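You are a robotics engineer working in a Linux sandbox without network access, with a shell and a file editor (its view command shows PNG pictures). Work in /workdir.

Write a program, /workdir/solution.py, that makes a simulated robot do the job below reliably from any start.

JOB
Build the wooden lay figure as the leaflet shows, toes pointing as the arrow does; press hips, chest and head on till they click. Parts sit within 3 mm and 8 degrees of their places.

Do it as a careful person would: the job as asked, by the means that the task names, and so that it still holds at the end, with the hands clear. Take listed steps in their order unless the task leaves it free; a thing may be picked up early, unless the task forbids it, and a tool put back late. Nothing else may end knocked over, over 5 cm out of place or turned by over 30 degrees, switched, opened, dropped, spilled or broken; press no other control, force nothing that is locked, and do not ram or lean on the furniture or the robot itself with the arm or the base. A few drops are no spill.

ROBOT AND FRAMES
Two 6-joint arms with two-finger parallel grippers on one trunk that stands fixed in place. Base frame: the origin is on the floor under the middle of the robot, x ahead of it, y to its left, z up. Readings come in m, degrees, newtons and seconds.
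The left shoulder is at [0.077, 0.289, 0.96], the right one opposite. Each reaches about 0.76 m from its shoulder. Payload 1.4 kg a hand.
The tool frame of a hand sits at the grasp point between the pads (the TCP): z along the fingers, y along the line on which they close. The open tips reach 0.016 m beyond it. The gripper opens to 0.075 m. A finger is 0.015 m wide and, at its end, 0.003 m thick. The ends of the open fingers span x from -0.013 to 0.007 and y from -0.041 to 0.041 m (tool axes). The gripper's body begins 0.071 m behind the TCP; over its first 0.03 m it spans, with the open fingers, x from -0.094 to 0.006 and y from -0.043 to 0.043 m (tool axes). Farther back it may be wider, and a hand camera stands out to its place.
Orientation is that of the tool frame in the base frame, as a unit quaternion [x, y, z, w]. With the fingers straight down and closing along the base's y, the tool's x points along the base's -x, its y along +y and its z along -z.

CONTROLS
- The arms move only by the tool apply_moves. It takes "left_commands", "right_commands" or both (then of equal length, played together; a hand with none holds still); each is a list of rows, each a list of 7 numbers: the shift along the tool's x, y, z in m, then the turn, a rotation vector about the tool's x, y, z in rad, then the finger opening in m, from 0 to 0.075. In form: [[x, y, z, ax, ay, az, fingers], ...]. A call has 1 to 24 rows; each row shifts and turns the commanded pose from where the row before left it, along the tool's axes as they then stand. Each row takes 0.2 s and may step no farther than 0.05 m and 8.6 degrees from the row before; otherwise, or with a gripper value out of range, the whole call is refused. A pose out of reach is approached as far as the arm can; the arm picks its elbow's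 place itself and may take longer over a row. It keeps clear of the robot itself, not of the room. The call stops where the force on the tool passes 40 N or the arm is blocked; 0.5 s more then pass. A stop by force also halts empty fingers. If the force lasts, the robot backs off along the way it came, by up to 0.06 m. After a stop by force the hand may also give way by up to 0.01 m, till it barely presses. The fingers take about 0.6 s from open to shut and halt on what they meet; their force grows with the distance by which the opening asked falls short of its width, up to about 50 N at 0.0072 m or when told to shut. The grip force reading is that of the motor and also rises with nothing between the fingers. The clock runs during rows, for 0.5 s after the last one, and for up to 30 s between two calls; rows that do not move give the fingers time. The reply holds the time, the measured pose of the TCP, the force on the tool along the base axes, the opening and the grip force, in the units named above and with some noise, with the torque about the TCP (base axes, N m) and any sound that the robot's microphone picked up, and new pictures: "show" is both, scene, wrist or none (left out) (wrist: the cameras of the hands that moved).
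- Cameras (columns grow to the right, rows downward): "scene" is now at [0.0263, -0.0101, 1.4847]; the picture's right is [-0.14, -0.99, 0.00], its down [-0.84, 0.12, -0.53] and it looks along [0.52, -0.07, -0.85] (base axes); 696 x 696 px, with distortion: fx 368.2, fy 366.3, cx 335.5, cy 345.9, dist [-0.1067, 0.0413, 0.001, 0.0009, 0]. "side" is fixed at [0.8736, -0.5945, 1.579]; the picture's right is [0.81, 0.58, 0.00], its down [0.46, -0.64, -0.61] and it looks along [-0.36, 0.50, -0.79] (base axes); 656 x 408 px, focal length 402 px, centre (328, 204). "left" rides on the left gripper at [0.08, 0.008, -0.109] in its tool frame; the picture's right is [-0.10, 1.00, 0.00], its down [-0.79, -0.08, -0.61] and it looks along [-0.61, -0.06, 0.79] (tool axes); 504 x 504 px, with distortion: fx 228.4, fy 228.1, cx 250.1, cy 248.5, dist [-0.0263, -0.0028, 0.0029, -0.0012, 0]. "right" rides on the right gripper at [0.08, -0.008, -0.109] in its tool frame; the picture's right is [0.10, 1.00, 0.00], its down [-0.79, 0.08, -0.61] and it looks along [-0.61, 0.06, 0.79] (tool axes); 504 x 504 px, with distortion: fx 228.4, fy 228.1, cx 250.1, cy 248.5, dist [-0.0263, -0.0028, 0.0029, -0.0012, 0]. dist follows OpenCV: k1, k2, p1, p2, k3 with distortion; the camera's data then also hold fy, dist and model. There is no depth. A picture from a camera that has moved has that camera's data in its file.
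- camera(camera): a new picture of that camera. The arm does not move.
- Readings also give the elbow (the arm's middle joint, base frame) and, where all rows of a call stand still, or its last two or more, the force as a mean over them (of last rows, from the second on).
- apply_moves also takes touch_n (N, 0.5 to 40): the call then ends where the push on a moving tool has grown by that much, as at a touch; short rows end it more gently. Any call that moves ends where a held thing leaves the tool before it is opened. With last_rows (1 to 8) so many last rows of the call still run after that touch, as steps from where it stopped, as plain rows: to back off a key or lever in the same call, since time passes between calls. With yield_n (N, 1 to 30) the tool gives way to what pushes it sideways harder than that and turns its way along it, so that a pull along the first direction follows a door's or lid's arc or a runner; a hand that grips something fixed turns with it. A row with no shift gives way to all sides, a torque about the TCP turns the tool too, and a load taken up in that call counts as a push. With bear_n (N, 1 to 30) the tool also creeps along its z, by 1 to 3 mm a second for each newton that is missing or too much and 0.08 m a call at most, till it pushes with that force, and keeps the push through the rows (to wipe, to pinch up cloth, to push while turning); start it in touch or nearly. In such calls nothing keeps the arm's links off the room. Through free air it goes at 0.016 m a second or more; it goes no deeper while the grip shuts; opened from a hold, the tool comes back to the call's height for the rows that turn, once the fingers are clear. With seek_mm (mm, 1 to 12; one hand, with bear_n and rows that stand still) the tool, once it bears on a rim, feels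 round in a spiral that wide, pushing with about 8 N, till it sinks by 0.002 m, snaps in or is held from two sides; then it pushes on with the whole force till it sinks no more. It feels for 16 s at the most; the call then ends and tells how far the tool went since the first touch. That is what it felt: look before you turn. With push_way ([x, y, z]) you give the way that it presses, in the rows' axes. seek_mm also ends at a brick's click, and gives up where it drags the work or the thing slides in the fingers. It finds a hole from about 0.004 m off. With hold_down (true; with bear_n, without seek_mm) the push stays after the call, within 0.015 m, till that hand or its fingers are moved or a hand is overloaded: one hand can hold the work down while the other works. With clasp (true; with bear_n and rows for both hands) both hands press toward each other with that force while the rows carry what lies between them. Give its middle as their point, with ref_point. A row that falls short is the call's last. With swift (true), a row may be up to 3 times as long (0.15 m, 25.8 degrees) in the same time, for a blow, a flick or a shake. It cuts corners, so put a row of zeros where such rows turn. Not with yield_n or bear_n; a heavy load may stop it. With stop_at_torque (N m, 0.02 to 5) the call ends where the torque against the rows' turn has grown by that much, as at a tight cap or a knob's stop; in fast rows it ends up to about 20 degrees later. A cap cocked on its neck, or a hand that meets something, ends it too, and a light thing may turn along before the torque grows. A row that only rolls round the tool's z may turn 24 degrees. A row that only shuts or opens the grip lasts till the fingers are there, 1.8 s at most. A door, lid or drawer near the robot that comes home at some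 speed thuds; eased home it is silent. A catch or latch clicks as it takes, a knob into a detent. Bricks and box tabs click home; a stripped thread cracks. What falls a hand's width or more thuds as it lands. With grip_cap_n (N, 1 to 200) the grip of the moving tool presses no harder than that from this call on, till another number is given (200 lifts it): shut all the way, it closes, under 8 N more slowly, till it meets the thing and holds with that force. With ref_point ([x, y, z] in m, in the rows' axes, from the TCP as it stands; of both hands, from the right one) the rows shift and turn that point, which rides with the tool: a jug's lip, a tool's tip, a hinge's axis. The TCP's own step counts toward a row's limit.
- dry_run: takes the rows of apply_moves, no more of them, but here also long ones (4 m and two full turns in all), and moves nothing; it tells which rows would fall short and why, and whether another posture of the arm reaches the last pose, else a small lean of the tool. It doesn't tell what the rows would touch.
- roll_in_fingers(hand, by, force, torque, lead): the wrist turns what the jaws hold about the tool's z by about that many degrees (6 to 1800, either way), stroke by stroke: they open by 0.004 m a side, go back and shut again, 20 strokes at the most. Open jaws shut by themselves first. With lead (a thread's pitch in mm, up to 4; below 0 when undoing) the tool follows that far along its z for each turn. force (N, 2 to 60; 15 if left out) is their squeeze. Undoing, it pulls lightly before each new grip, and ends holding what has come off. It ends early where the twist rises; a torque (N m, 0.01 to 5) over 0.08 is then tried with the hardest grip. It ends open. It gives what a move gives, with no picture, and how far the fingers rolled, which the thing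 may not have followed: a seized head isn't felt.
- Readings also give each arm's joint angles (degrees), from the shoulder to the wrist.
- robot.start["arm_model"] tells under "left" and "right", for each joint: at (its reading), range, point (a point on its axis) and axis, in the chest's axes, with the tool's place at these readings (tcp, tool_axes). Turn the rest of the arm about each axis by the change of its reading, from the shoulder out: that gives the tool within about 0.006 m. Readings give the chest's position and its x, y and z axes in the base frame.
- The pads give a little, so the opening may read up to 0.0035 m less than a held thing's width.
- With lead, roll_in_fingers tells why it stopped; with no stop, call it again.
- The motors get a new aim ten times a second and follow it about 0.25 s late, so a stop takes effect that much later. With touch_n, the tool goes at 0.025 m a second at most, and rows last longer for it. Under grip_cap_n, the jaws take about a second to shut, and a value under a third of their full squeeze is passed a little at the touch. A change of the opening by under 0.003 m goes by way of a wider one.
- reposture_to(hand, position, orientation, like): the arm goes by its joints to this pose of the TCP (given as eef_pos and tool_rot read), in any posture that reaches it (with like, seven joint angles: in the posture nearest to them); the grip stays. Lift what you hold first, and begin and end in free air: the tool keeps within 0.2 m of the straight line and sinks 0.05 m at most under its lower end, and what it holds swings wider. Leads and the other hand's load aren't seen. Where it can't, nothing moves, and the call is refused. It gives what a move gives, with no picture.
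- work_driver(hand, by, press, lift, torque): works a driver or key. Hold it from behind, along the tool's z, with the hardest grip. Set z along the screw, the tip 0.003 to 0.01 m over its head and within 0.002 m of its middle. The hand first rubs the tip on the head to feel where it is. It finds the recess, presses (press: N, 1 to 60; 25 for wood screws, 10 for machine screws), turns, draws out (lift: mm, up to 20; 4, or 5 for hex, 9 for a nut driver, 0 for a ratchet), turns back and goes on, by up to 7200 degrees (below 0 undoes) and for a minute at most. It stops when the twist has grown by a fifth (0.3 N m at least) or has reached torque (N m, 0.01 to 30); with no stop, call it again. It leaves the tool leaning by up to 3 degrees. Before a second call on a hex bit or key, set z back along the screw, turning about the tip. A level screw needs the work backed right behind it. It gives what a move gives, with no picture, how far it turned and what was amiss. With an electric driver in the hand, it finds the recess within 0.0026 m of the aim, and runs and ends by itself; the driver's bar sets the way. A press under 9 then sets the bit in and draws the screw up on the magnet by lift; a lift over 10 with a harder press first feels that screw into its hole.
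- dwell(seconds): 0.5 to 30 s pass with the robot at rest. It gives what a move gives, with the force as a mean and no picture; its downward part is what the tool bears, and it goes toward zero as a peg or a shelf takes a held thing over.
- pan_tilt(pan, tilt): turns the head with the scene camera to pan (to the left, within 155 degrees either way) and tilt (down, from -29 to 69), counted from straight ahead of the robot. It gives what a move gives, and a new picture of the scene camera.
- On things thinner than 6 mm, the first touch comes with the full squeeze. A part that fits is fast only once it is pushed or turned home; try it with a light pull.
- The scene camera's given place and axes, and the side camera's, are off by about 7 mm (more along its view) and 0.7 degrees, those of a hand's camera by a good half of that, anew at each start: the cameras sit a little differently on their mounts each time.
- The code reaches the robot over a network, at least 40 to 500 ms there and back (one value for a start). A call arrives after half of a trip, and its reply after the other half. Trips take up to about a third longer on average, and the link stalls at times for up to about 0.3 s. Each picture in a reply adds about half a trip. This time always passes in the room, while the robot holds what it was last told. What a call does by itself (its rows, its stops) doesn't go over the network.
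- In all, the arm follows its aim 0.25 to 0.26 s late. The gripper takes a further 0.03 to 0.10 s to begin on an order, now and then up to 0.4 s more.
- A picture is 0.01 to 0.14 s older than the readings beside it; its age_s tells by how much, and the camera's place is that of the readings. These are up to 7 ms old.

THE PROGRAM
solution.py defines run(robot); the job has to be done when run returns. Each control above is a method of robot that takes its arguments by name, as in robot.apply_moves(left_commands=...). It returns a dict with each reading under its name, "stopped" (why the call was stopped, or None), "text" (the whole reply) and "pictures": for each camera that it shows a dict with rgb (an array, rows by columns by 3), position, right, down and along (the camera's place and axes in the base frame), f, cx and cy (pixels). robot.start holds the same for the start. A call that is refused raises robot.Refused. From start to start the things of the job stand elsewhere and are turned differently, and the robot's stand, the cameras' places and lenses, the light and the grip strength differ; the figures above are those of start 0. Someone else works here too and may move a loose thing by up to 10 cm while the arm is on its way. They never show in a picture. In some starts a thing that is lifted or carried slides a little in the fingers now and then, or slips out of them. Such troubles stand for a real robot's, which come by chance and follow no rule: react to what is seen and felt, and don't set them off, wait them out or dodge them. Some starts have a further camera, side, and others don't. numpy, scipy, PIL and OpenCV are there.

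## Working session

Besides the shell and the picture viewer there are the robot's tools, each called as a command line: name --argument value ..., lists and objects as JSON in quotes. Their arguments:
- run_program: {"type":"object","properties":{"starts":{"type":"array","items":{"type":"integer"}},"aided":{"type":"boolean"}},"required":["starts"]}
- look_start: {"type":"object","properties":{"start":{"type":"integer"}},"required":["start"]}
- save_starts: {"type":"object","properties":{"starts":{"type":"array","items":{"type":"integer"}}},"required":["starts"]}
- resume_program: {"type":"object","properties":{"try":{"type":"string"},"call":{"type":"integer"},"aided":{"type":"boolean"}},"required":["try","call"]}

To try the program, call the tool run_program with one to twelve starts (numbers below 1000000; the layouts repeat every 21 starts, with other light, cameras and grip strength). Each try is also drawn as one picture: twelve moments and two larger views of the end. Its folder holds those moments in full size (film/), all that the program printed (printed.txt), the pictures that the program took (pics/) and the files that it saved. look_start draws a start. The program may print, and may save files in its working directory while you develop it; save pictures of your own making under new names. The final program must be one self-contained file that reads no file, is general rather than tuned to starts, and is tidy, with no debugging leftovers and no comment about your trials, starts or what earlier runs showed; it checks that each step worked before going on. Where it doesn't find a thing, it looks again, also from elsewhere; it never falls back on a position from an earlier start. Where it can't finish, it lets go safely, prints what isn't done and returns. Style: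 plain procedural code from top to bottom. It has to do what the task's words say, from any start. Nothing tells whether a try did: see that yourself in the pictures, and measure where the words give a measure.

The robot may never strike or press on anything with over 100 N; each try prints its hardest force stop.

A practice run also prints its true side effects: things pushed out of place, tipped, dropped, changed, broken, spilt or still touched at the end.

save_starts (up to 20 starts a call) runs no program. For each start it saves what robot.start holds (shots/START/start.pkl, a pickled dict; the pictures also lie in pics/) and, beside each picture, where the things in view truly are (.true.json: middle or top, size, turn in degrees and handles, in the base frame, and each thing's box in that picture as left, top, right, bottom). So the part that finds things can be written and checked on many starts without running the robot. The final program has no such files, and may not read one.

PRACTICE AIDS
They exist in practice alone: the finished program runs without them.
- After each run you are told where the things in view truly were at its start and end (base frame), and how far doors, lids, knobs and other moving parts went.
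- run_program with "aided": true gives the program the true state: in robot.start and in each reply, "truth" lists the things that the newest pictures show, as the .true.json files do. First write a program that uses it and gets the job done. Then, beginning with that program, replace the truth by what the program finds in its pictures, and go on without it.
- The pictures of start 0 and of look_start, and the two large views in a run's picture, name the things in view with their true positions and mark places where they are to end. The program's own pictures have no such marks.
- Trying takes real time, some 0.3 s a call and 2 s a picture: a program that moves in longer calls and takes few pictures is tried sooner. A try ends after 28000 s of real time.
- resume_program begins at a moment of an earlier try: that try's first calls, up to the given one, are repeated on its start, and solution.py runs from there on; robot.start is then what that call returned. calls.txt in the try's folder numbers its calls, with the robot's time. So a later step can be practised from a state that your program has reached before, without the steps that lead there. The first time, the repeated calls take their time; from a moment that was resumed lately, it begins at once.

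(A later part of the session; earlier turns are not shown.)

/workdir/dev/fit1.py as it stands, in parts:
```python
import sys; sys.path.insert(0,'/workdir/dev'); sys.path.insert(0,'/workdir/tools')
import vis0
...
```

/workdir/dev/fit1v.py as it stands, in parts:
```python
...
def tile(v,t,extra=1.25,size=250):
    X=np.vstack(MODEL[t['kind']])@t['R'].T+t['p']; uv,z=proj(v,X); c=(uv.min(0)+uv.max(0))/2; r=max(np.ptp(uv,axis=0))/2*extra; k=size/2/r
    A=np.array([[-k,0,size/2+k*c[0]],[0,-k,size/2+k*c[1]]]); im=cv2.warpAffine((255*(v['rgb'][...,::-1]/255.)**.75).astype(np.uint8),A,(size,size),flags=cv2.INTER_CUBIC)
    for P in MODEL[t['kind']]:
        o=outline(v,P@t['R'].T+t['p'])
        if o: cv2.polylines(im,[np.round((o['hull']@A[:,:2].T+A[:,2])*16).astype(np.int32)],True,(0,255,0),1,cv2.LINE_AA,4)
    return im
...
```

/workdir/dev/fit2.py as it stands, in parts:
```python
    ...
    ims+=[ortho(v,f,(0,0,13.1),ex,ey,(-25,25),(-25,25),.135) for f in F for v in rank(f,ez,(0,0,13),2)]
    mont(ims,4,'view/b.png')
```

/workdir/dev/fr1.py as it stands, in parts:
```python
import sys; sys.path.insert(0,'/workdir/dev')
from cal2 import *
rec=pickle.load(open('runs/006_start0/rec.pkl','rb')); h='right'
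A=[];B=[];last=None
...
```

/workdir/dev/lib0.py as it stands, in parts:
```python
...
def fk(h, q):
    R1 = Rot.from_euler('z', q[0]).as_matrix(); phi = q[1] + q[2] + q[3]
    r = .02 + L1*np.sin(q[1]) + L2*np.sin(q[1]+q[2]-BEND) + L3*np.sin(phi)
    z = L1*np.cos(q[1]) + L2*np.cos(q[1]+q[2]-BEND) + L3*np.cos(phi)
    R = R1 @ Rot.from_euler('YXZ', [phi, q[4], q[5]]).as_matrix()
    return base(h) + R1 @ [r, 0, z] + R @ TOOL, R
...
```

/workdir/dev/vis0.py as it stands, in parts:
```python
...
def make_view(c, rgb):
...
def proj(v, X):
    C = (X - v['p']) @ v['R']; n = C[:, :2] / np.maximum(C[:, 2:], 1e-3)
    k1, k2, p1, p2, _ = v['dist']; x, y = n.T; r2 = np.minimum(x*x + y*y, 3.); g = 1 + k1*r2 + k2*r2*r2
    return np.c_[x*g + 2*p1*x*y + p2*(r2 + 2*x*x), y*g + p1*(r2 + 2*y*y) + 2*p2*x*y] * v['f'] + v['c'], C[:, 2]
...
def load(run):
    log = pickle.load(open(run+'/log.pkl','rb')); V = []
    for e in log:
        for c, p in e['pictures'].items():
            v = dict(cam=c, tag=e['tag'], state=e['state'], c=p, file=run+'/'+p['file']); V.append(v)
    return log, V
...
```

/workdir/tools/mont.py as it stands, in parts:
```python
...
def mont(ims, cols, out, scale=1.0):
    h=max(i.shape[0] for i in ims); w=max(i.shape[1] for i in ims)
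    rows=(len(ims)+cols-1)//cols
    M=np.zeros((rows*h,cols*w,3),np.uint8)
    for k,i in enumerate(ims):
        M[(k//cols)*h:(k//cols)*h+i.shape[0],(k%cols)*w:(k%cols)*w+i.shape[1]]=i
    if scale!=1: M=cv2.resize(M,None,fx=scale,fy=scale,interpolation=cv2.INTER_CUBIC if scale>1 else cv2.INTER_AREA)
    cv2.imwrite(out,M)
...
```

View /workdir/view/a.png

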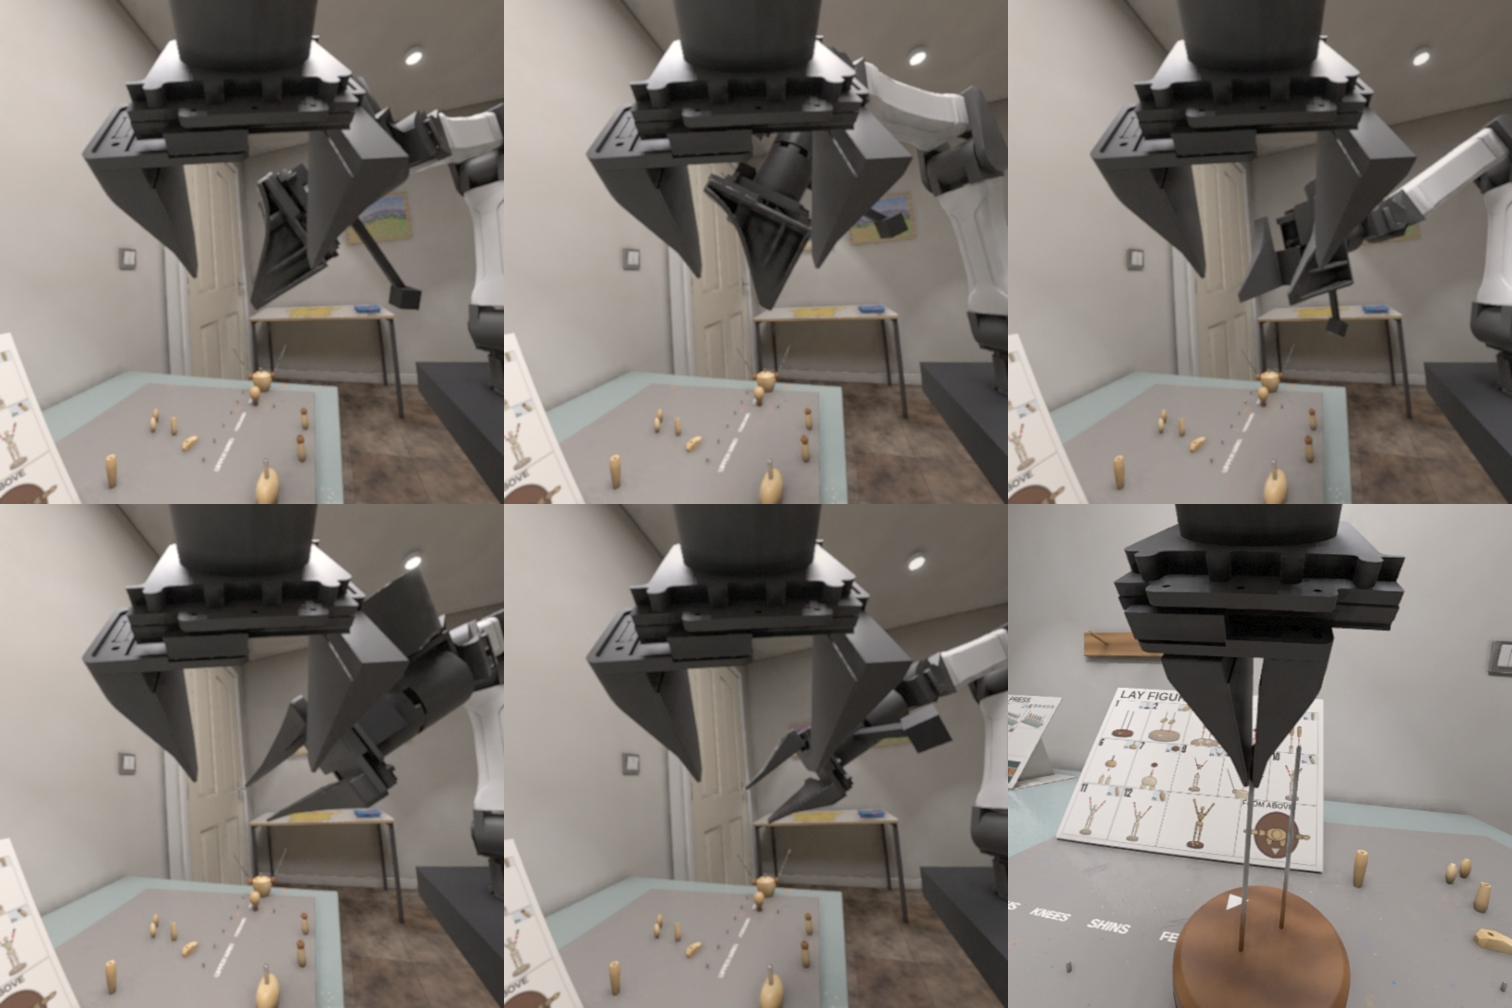

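```bash
cd /workdir; cat > dev/rect1.py <<'E'
import sys; sys.path.insert(0,'/workdir/dev'); sys.path.insert(0,'/workdir/tools')
from vis0 import *; from mont import *
def rect(c,rgb,z=.739,px=.004):
    v=make_view(c,rgb); y,x=np.meshgrid(np.arange(.8,-.8,-px),np.arange(1.1,0.0,-px))
    uv=proj(v,np.c_[x.ravel(),y.ravel(),np.full(x.size,z)])[0].reshape(*x.shape,2).astype(np.float32)
    im=cv2.remap(np.clip(v['wb'],0,255).astype(np.uint8)[...,::-1].copy(),uv[...,0],uv[...,1],cv2.INTER_LINEAR)
    for a in np.arange(0.1,1.1,.1):
        for b in np.arange(-.7,.8,.1): cv2.circle(im,(int(round((.8-b)/px)),int(round((1.1-a)/px))),2 if abs(b)<.01 and abs(a-.5)<.01 else 0,(0,0,255),-1)
    return im
ims=[]
for s in range(20):
    c=pickle.load(open(f'shots/{s}/start.pkl','rb'))['pictures']['scene']; im=rect(c,c['rgb']); cv2.putText(im,str(s),(5,20),0,.7,(0,255,255),2); ims.append(im)
mont(ims,4,'view/a.png')
log,E=load('runs/006_start0'); e=E[-1]; rgb=cv2.imread(e['file'])[...,::-1]
mont([rect(e['c'],rgb,px=.0016),cv2.imread(e['file'])],2,'view/b.png',.8)
E
python dev/rect1.py
```

```text
(no output)
```

View /workdir/view/a.png

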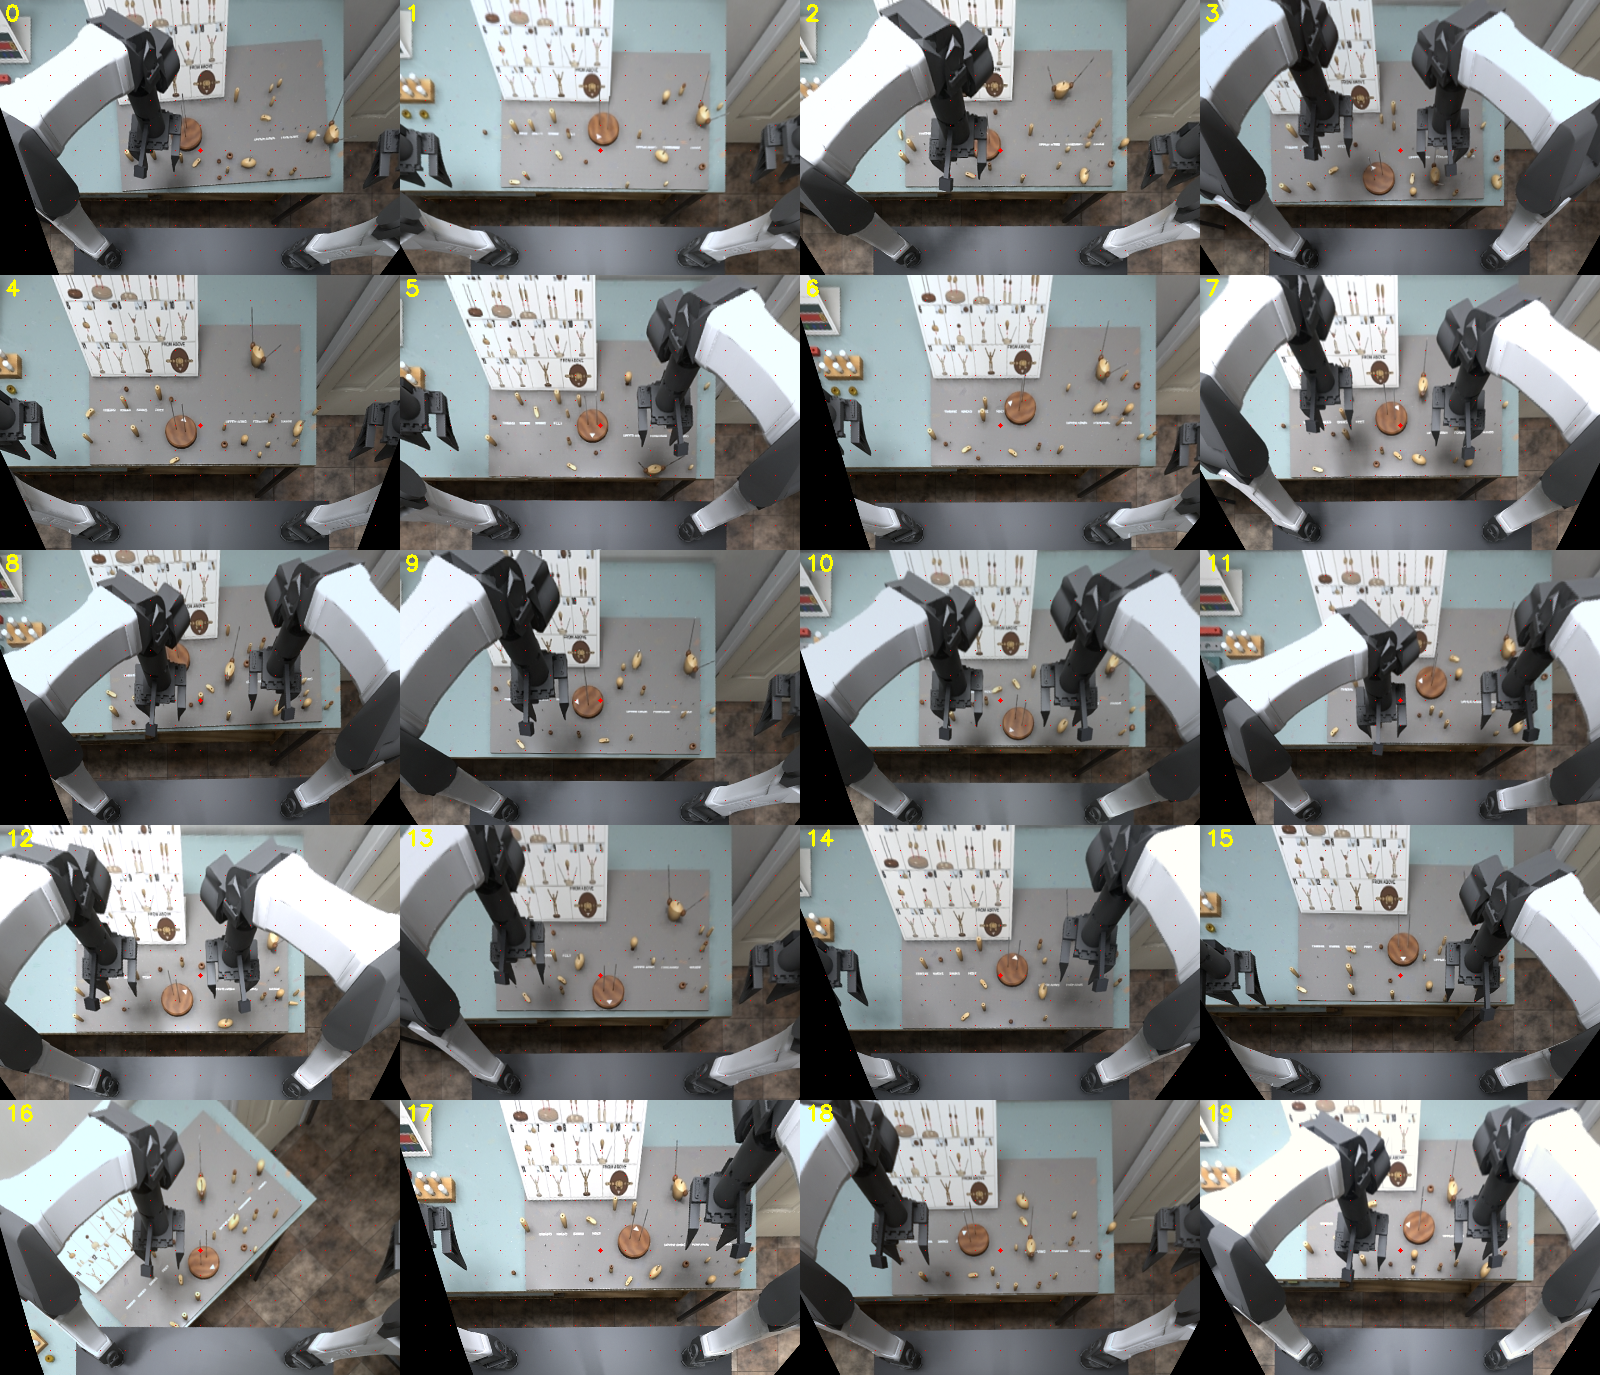

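View /workdir/view/b.png

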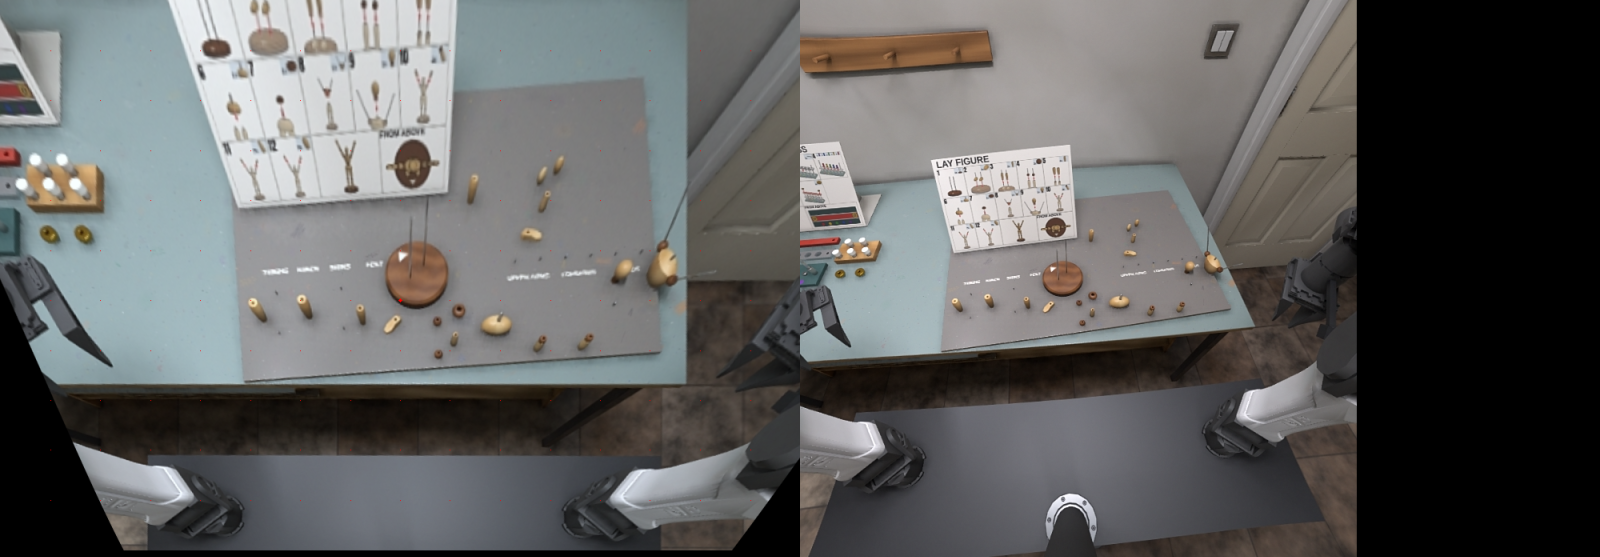

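```bash
mkdir -p /workdir/src && cd /workdir/src && cat > 10_head.py <<'E'
"""Builds the wooden lay figure on its stand.

One Kalman filter holds the errors of the arms and cameras and the pose of every part, and is fed with the
outlines of the parts in the pictures. One hand threads a part while the other hand's camera watches from the side.
Poses are 4x4 matrices in the base frame; lengths are in metres, angles in radians, unless a name says otherwise.
"""
from types import SimpleNamespace as Record

import cv2
import numpy as np
from scipy.optimize import linear_sum_assignment
from scipy.spatial import ConvexHull
from scipy.spatial.transform import Rotation

MM, DEG = 1e-3, np.pi / 180
X, Y, Z = 0, 1, 2
UP = np.array([0., 0., 1.])
HANDS = ('left', 'right')
OTHER = {'left': 'right', 'right': 'left'}
SIDE = {'left': 1, 'right': -1}
MAT_TOP, TABLE_TOP = .739, .730
MAT_SIZE = np.array([.556, .832])
LIGHT, DARK, BARE, BLACK = range(4)

world = Record()


class Setback(Exception):
    """A step did not work; the caller looks at the scene again and goes on from what it finds."""


# ---------------------------------------------------------------------------------------------------- geometry

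def norm(v):
    return np.sqrt(np.sum(np.square(v), axis=-1))


def unit(v):
    return v / (norm(v)[..., None] + 1e-12)


def grid(*axes):
    return np.stack(np.meshgrid(*axes, indexing='ij'), -1).reshape(-1, len(axes)).astype(float)


def shift(*v):
    v = np.asarray(v[0] if len(v) == 1 else v, float)
    T = np.tile(np.eye(4), v.shape[:-1] + (1, 1))
    T[..., :3, 3] = v
    return T


def turn(axis, angle):
    i, j = (axis + 1) % 3, (axis + 2) % 3
    T = np.tile(np.eye(4), np.shape(angle) + (1, 1))
    T[..., i, i] = T[..., j, j] = np.cos(angle)
    T[..., j, i] = np.sin(angle)
    T[..., i, j] = -T[..., j, i]
    return T


def nudged(T, step):
    """T shifted by step[:3] and turned about its own origin by the rotation vector step[3:]."""
    out = T.copy()
    out[:3, :3] = cv2.Rodrigues(np.array(step[3:], float))[0] @ T[:3, :3]
    out[:3, 3] += step[:3]
    return out


def difference(A, B):
    """The step that nudges B into A."""
    return np.r_[A[:3, 3] - B[:3, 3], Rotation.from_matrix(A[:3, :3] @ B[:3, :3].T).as_rotvec()]


def inverse(T):
    out = np.zeros_like(T)
    out[..., :3, :3] = np.swapaxes(T[..., :3, :3], -1, -2)
    out[..., :3, 3:] = -out[..., :3, :3] @ T[..., :3, 3:]
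    out[..., 3, 3] = 1
    return out


def apply(T, points):
    return points @ np.swapaxes(T[..., :3, :3], -1, -2) + (T[..., None, :3, 3] if np.ndim(points) > 1 else T[..., :3, 3])


def heading(v):
    return np.arctan2(v[..., Y], v[..., X])


def wrap(angle, period=2 * np.pi):
    return (angle + period / 2) % period - period / 2


def on_plane(x, y, yaw, z=MAT_TOP):
    return shift(np.stack(np.broadcast_arrays(x, y, z), -1)) @ turn(Z, yaw)


def facets(points):
    """Planes (outward normal, offset) of the convex hull, bevelled by its bounding box."""
    box = np.c_[np.r_[np.eye(3), -np.eye(3)], np.r_[-points.max(0), points.min(0)]]
    return np.unique(np.round(np.r_[ConvexHull(points).equations, box], 5), axis=0)


def chain(a, b, radius, gap):
    """Spheres (x, y, z, radius) along a line."""
    n = int(norm(np.subtract(b, a)) / gap) + 2
    return np.c_[np.linspace(a, b, n), np.full(n, radius)]

E
cat > 20_parts.py <<'E'

# ---------------------------------------------------------------------------------------------------- the parts
# Each part's frame has its origin at the mouth of its bore and z along the bore. The figure faces -y.

def lathe(radii, heights, squash=1., sides=24):
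    """Vertices of a turned piece. Millimetres in, metres out; a pair of heights is spread evenly."""
    z = np.linspace(*heights, len(radii)) if len(heights) == 2 else heights
    a = np.arange(sides) * 2 * np.pi / sides
    return np.array([(r * np.cos(t), r * np.sin(t) * squash, h) for r, h in zip(radii, z) for t in a]) * MM


def ball(centre, radius):
    a = np.linspace(.15, np.pi - .15, 11)
    return lathe(radius * np.sin(a), -radius * np.cos(a)) + centre


def spheres_in(points):
    """A few spheres that fill a convex piece to within 2 mm of its surface."""
    planes = facets(points)
    step = max(1.5 * MM, np.ptp(points, axis=0).max() / 30)
    cells = grid(*[(a + b) / 2 + step * np.arange(-n, n + 1) for a, b in zip(points.min(0), points.max(0))
                   for n in [int((b - a) / 2 / step)]])
    depth = -np.max([cells @ p[:3] + p[3] for p in planes], axis=0)
    inner = np.c_[cells, depth][depth > .55 * depth.max()]
    skin = np.r_[cells[(depth > 0) & (depth < step)], points[::3]]
    covers = np.array([norm(skin - s[:3]) < s[3] + 2 * MM for s in inner])
    chosen = []
    while covers.sum(1).max() > len(skin) / 300:
        chosen.append(covers.sum(1).argmax())
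        covers = covers[:, ~covers[chosen[-1]]]
    return inner[chosen] + [0, 0, 0, .5 * MM]


def shape(pieces, ways, grips, rods=(), pins=(), flips=False):
    """ways: how many turns about z look alike (0: any). grips: (point in mm, azimuths in degrees or None, width)."""
    points = np.vstack([p for _, p in pieces])
    spheres = [spheres_in(p) for m, p in pieces if m != BARE]
    spheres += [chain(a, b, r, 2 * r) for a, b, r in list(rods) + list(pins)]
    return Record(pieces=pieces, ways=ways, grips=grips, rods=rods, flips=flips, points=points,
                  spheres=np.vstack(spheres), height=points[:, Z].max(), middle=(points.min(0) + points.max(0)) / 2)


FOOT_SECTIONS = [(12, 3.5, 3.2, 7), (8, 6.4, 5.4, 12.5), (1, 7.3, 6.5, 13), (-6, 7.8, 6.2, 13), (-12, 8.1, 7, 10.8),
                 (-18, 8.3, 8.1, 7.8), (-24, 6.4, 5.6, 6.6), (-30, 3.6, 3.6, 4.8)]
FOOT = np.array([(s * w, y, z) for y, low, high, top in FOOT_SECTIONS for s in (-1, 1)
                 for w, z in ((low, 0), (low, top / 2), (high, top))]) * MM
ARROW = np.array([(-11.5, -36.5, 20), (11.5, -36.5, 20), (0, -52.5, 20)]) * MM
LEG_RODS = [shift(s * .018, 0, .020) for s in (-1, 1)]
ARM_RODS = [shift(s * .0329, 0, .043) @ turn(Y, s * 28 * DEG) for s in (-1, 1)]
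LEG_ROD_LENGTH, ARM_ROD_LENGTH, ROD_RADIUS = .143, .097, .002
CROSSWISE = (0, 90, 180, 270)

SHAPES = {
    'stand': shape([(DARK, lathe([62, 62, 56.5], [0, 14.3, 20.2], sides=72)), (BARE, ARROW)], 1,
                   [((s * 18, 0, 148), None, 4) for s in (-1, 1)],
                   rods=[(T[:3, 3], apply(T, UP * LEG_ROD_LENGTH), ROD_RADIUS) for T in LEG_RODS]),
    'foot': shape([(LIGHT, FOOT)], 1, [((0, -6, 6.5), (90, 270), 16), ((0, -9, 4), (0, 180), 42)]),
    'shin': shape([(LIGHT, lathe([5.5, 6.1, 6.7, 7.2, 7.6, 8.05, 8.2, 7.8, 6.3], [0, 49.2]))], 0, [((0, 0, 33), None, 17)]),
    'knee': shape([(DARK, lathe([5.2, 6.6, 7.6, 8.1, 8.3, 8.1, 7.6, 6.6, 5.2], [0, 14]))], 0, [((0, 0, 7), None, 17)],
                  flips=True),
    'thigh': shape([(LIGHT, lathe([6.6, 7.6, 8.6, 9.4, 10, 10.5, 10.5, 9.9, 8.3], [0, 54.2]))], 0, [((0, 0, 36), None, 22)]),
    'hips': shape([(LIGHT, lathe([23.7, 26.8, 29.5, 29.8, 29.6, 28, 25, 21.8, 10.5], [0, 30], .55, 40))], 2,
                  [((0, 0, 45), CROSSWISE, 6), ((0, 0, 14), (0, 180), 33)], pins=[(UP * .03, UP * .054, .0035)]),
    'waist': shape([(DARK, lathe([8.7, 10.6, 11.8, 12.5, 12.8, 12.5, 11.8, 10.6, 8.7], [0, 13.7]))], 0,
                   [((0, 0, 7), None, 26)], flips=True),
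    'chest': shape([(LIGHT, lathe([18.3, 21, 24.5, 27, 28.5, 28.8, 27.3, 14.3], [0, 7.7, 15.4, 23, 30.7, 38.4, 46, 53.3], .6, 40))]
                   + [(DARK, ball(T[:3, 3], 9.4)) for T in ARM_RODS], 2, [((0, 0, 60), None, 5)],
                   rods=[(apply(T, UP * .009), apply(T, UP * ARM_ROD_LENGTH), ROD_RADIUS) for T in ARM_RODS],
                   pins=[(UP * .053, UP * .062, .0025)]),
    'head': shape([(LIGHT, lathe([6, 8.8, 10.8, 12.6, 13.6, 13.3, 11.3, 8.1, 4.2],
                                 [13, 14.5, 18, 23.3, 29.6, 35.8, 41.1, 44.7, 46])),
                   (DARK, lathe([7.5, 6.4], [0, 14]))], 0, [((0, 0, 31), None, 27)]),
    'upper arm': shape([(LIGHT, lathe([6.2, 7.2, 7.8, 7.85, 7.85, 7.65, 7.3, 6.8, 6.3], [0, 31.3])),
                        (DARK, lathe([4.9, 6.7, 7.1, 6.7, 5.2], [31.3, 42]))], 0,
                       [((0, 0, 18), None, 16), ((0, 0, 36.5), None, 14)]),
    'forearm': shape([(LIGHT, lathe([5.7, 6.6, 6.8, 6.7, 6.4, 6, 5.7, 5.2, 4.7], [0, 35.2]))], 0,
                     [((0, 0, 17), None, 13), ((0, 0, 29), None, 11)]),
    'hand': shape([(LIGHT, lathe([5.4, 6.5, 7.9, 8.5, 8.9, 8.6, 8.05, 6.7, 3.2], [0, 29.2], .75))], 2,
                  [((0, 0, 16), (90, 270), 18), ((0, 0, 16), (0, 180), 13)]),
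}
KIT = ['stand', 'hips', 'waist', 'chest', 'head'] + 2 * ['foot', 'shin', 'knee', 'thigh', 'upper arm', 'forearm', 'hand']

E
cat > 30_arm.py <<'E'

# ---------------------------------------------------------------------------------------------------- the arms

SHOULDER = {h: np.array([.06, .3 * SIDE[h], .96]) for h in HANDS}
LINKS = [shift(0, 0, 0), shift(.02, 0, 0), shift(0, 0, .264), shift(-.06, 0, .2449), shift(0, 0, .074), shift(0, 0, 0)]
AXES = (Z, Y, Y, Y, X, Z)
TOOL = np.array([.0439, 0, .1663])
LOWEST, HIGHEST = np.array([-140, -85, 18, -88, -88, -118]) * DEG, np.array([140, 115, 170, 88, 88, 118]) * DEG
STIFFNESS = np.array([80., 80., 80., 10., 10., 10.])
LENS = {h: np.array([.08, .008 * SIDE[h], -.109]) for h in HANDS}
WIDEST = .075


def frames(hand, q):
    """Poses of the six joints and, last, of the tool."""
    T, out = shift(SHOULDER[hand]), []
    for j in range(6):
        T = T @ LINKS[j] @ turn(AXES[j], q[..., j])
        out.append(T)
    return np.stack(out + [T @ shift(TOOL)], -3)


def joint_twists(F):
    """For each joint, the velocity of the base frame's origin and the spin that it gives the tool."""
    spin = F[range(6), :3, AXES]
    return np.c_[np.cross(F[:6, :3, 3], spin), spin].T


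def joints_for(hand, T):
    """Joint angles for tool poses; NaN where the arm is too short."""
    wrist = T[..., :3, 3] - T[..., :3, :3] @ TOOL - SHOULDER[hand]
    swing = heading(wrist)
    M = turn(Z, -swing) @ T
    pitch = wrap(np.arctan2(M[..., 0, 2], M[..., 2, 2]) - np.pi / 2) + np.pi / 2
    upper, fore, bend = LINKS[2][Z, 3], norm(LINKS[3][:3, 3]), np.arctan2(-LINKS[3][X, 3], LINKS[3][Z, 3])
    r = norm(wrist[..., :2]) - LINKS[1][X, 3] - LINKS[4][Z, 3] * np.sin(pitch)
    z = wrist[..., Z] - LINKS[4][Z, 3] * np.cos(pitch)
    cosine = (r * r + z * z - upper ** 2 - fore ** 2) / (2 * upper * fore)
    elbow = np.arccos(np.where(abs(cosine) <= 1, cosine, np.nan))
    lift = np.arctan2(r, z) - np.arctan2(fore * np.sin(elbow), upper + fore * np.cos(elbow))
    return np.stack([swing, lift, elbow + bend, pitch - lift - elbow - bend, -np.arcsin(np.clip(M[..., 1, 2], -1, 1)),
                     np.arctan2(M[..., 1, 0], M[..., 1, 1])], -1)


def aimed(azimuth, tilt):
    """Tool orientation with the fingers tilted from straight down toward an azimuth, closing horizontally."""
    return turn(Z, azimuth) @ turn(Y, np.pi - tilt)


def slab(*sections):
    """A convex piece from sections (z, x from, x to, y from, y to) in mm; returns its corners and planes."""
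    corners = np.array([(x, y, z) for z, x0, x1, y0, y1 in sections for x in (x0, x1) for y in (y0, y1)]) * MM
    return corners, facets(corners)


FINGER = [slab((16, -4, 3, 0, 2.5), (2, -11, 4, 0, 6)), slab((2, -11, 4, 0, 6), (-42, -40, 6, 0, 24)),
          slab((-42, -40, 6, 0, 24), (-60, -62, 7, 0, 28), (-70, -90, 7, 0, 28))]
HAND_BODY = [slab((-60, -94, 7, -48, 48), (-100, -94, 7, -48, 48)), slab((-100, -76, -12, -32, 32), (-200, -76, -12, -32, 32))]
CAMERA = {h: [slab((-96, 66, 96, 8 * SIDE[h] - 13, 8 * SIDE[h] + 13), (-126, 66, 96, 8 * SIDE[h] - 13, 8 * SIDE[h] + 13)),
              slab((-110, 70, 90, -12, 12), (-170, -20, 0, -12, 12))] for h in HANDS}


def hand_pieces(hand, opening, camera=True):
    """The convex pieces (corners, planes) of a gripper in its tool frame."""
    pieces = []
    for s in (-1, 1):
        for corners, planes in FINGER:
            planes = planes * [1, s, 1, 1]
            planes[:, 3] -= planes[:, Y] * s * opening / 2
            pieces.append((corners * [1, s, 1] + [0, s * opening / 2, 0], planes))
    return pieces + HAND_BODY + (CAMERA[hand] if camera else [])

E
cd /workdir; cat > tools/build.py <<'E'
import glob,sys
src=''.join(open(f).read() for f in sorted(glob.glob('/workdir/src/*.py')))
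open('/workdir/dev/core.py','w').write(src.rstrip()+'\n')
E
python tools/build.py; cd dev; time python -c "
from core import *
for k,s in SHAPES.items(): print(k,len(s.points),len(s.spheres))
import lib0
q=np.array([.3,.5,1.2,.4,.3,-.5]); F=frames('left',q); print(F[-1],lib0.fk('left',q),joints_for('left',F[-1]))
"
```

```text
stand 219 134
foot 48 18
shin 216 7
knee 216 1
thigh 216 5
hips 360 18
waist 216 7
chest 848 70
head 264 8
upper arm 336 12
forearm 216 7
hand 216 9
[[-0.40474134 -0.26511721  0.87515559  0.628214  ]
 [-0.60462671  0.7955722  -0.0386189   0.40327979]
 [-0.68601092 -0.54477311 -0.48229791  1.07194704]
 [ 0.          0.          0.          1.        ]] (array([0.62817155, 0.40326666, 1.07195895]), array([[-0.40474134, -0.26511721,  0.87515559],
       [-0.60462671,  0.7955722 , -0.0386189 ],
       [-0.68601092, -0.54477311, -0.48229791]])) [ 0.3  0.5  1.2  0.4  0.3 -0.5]
real	0m1.203s
user	0m1.077s
sys	0m0.143s
```

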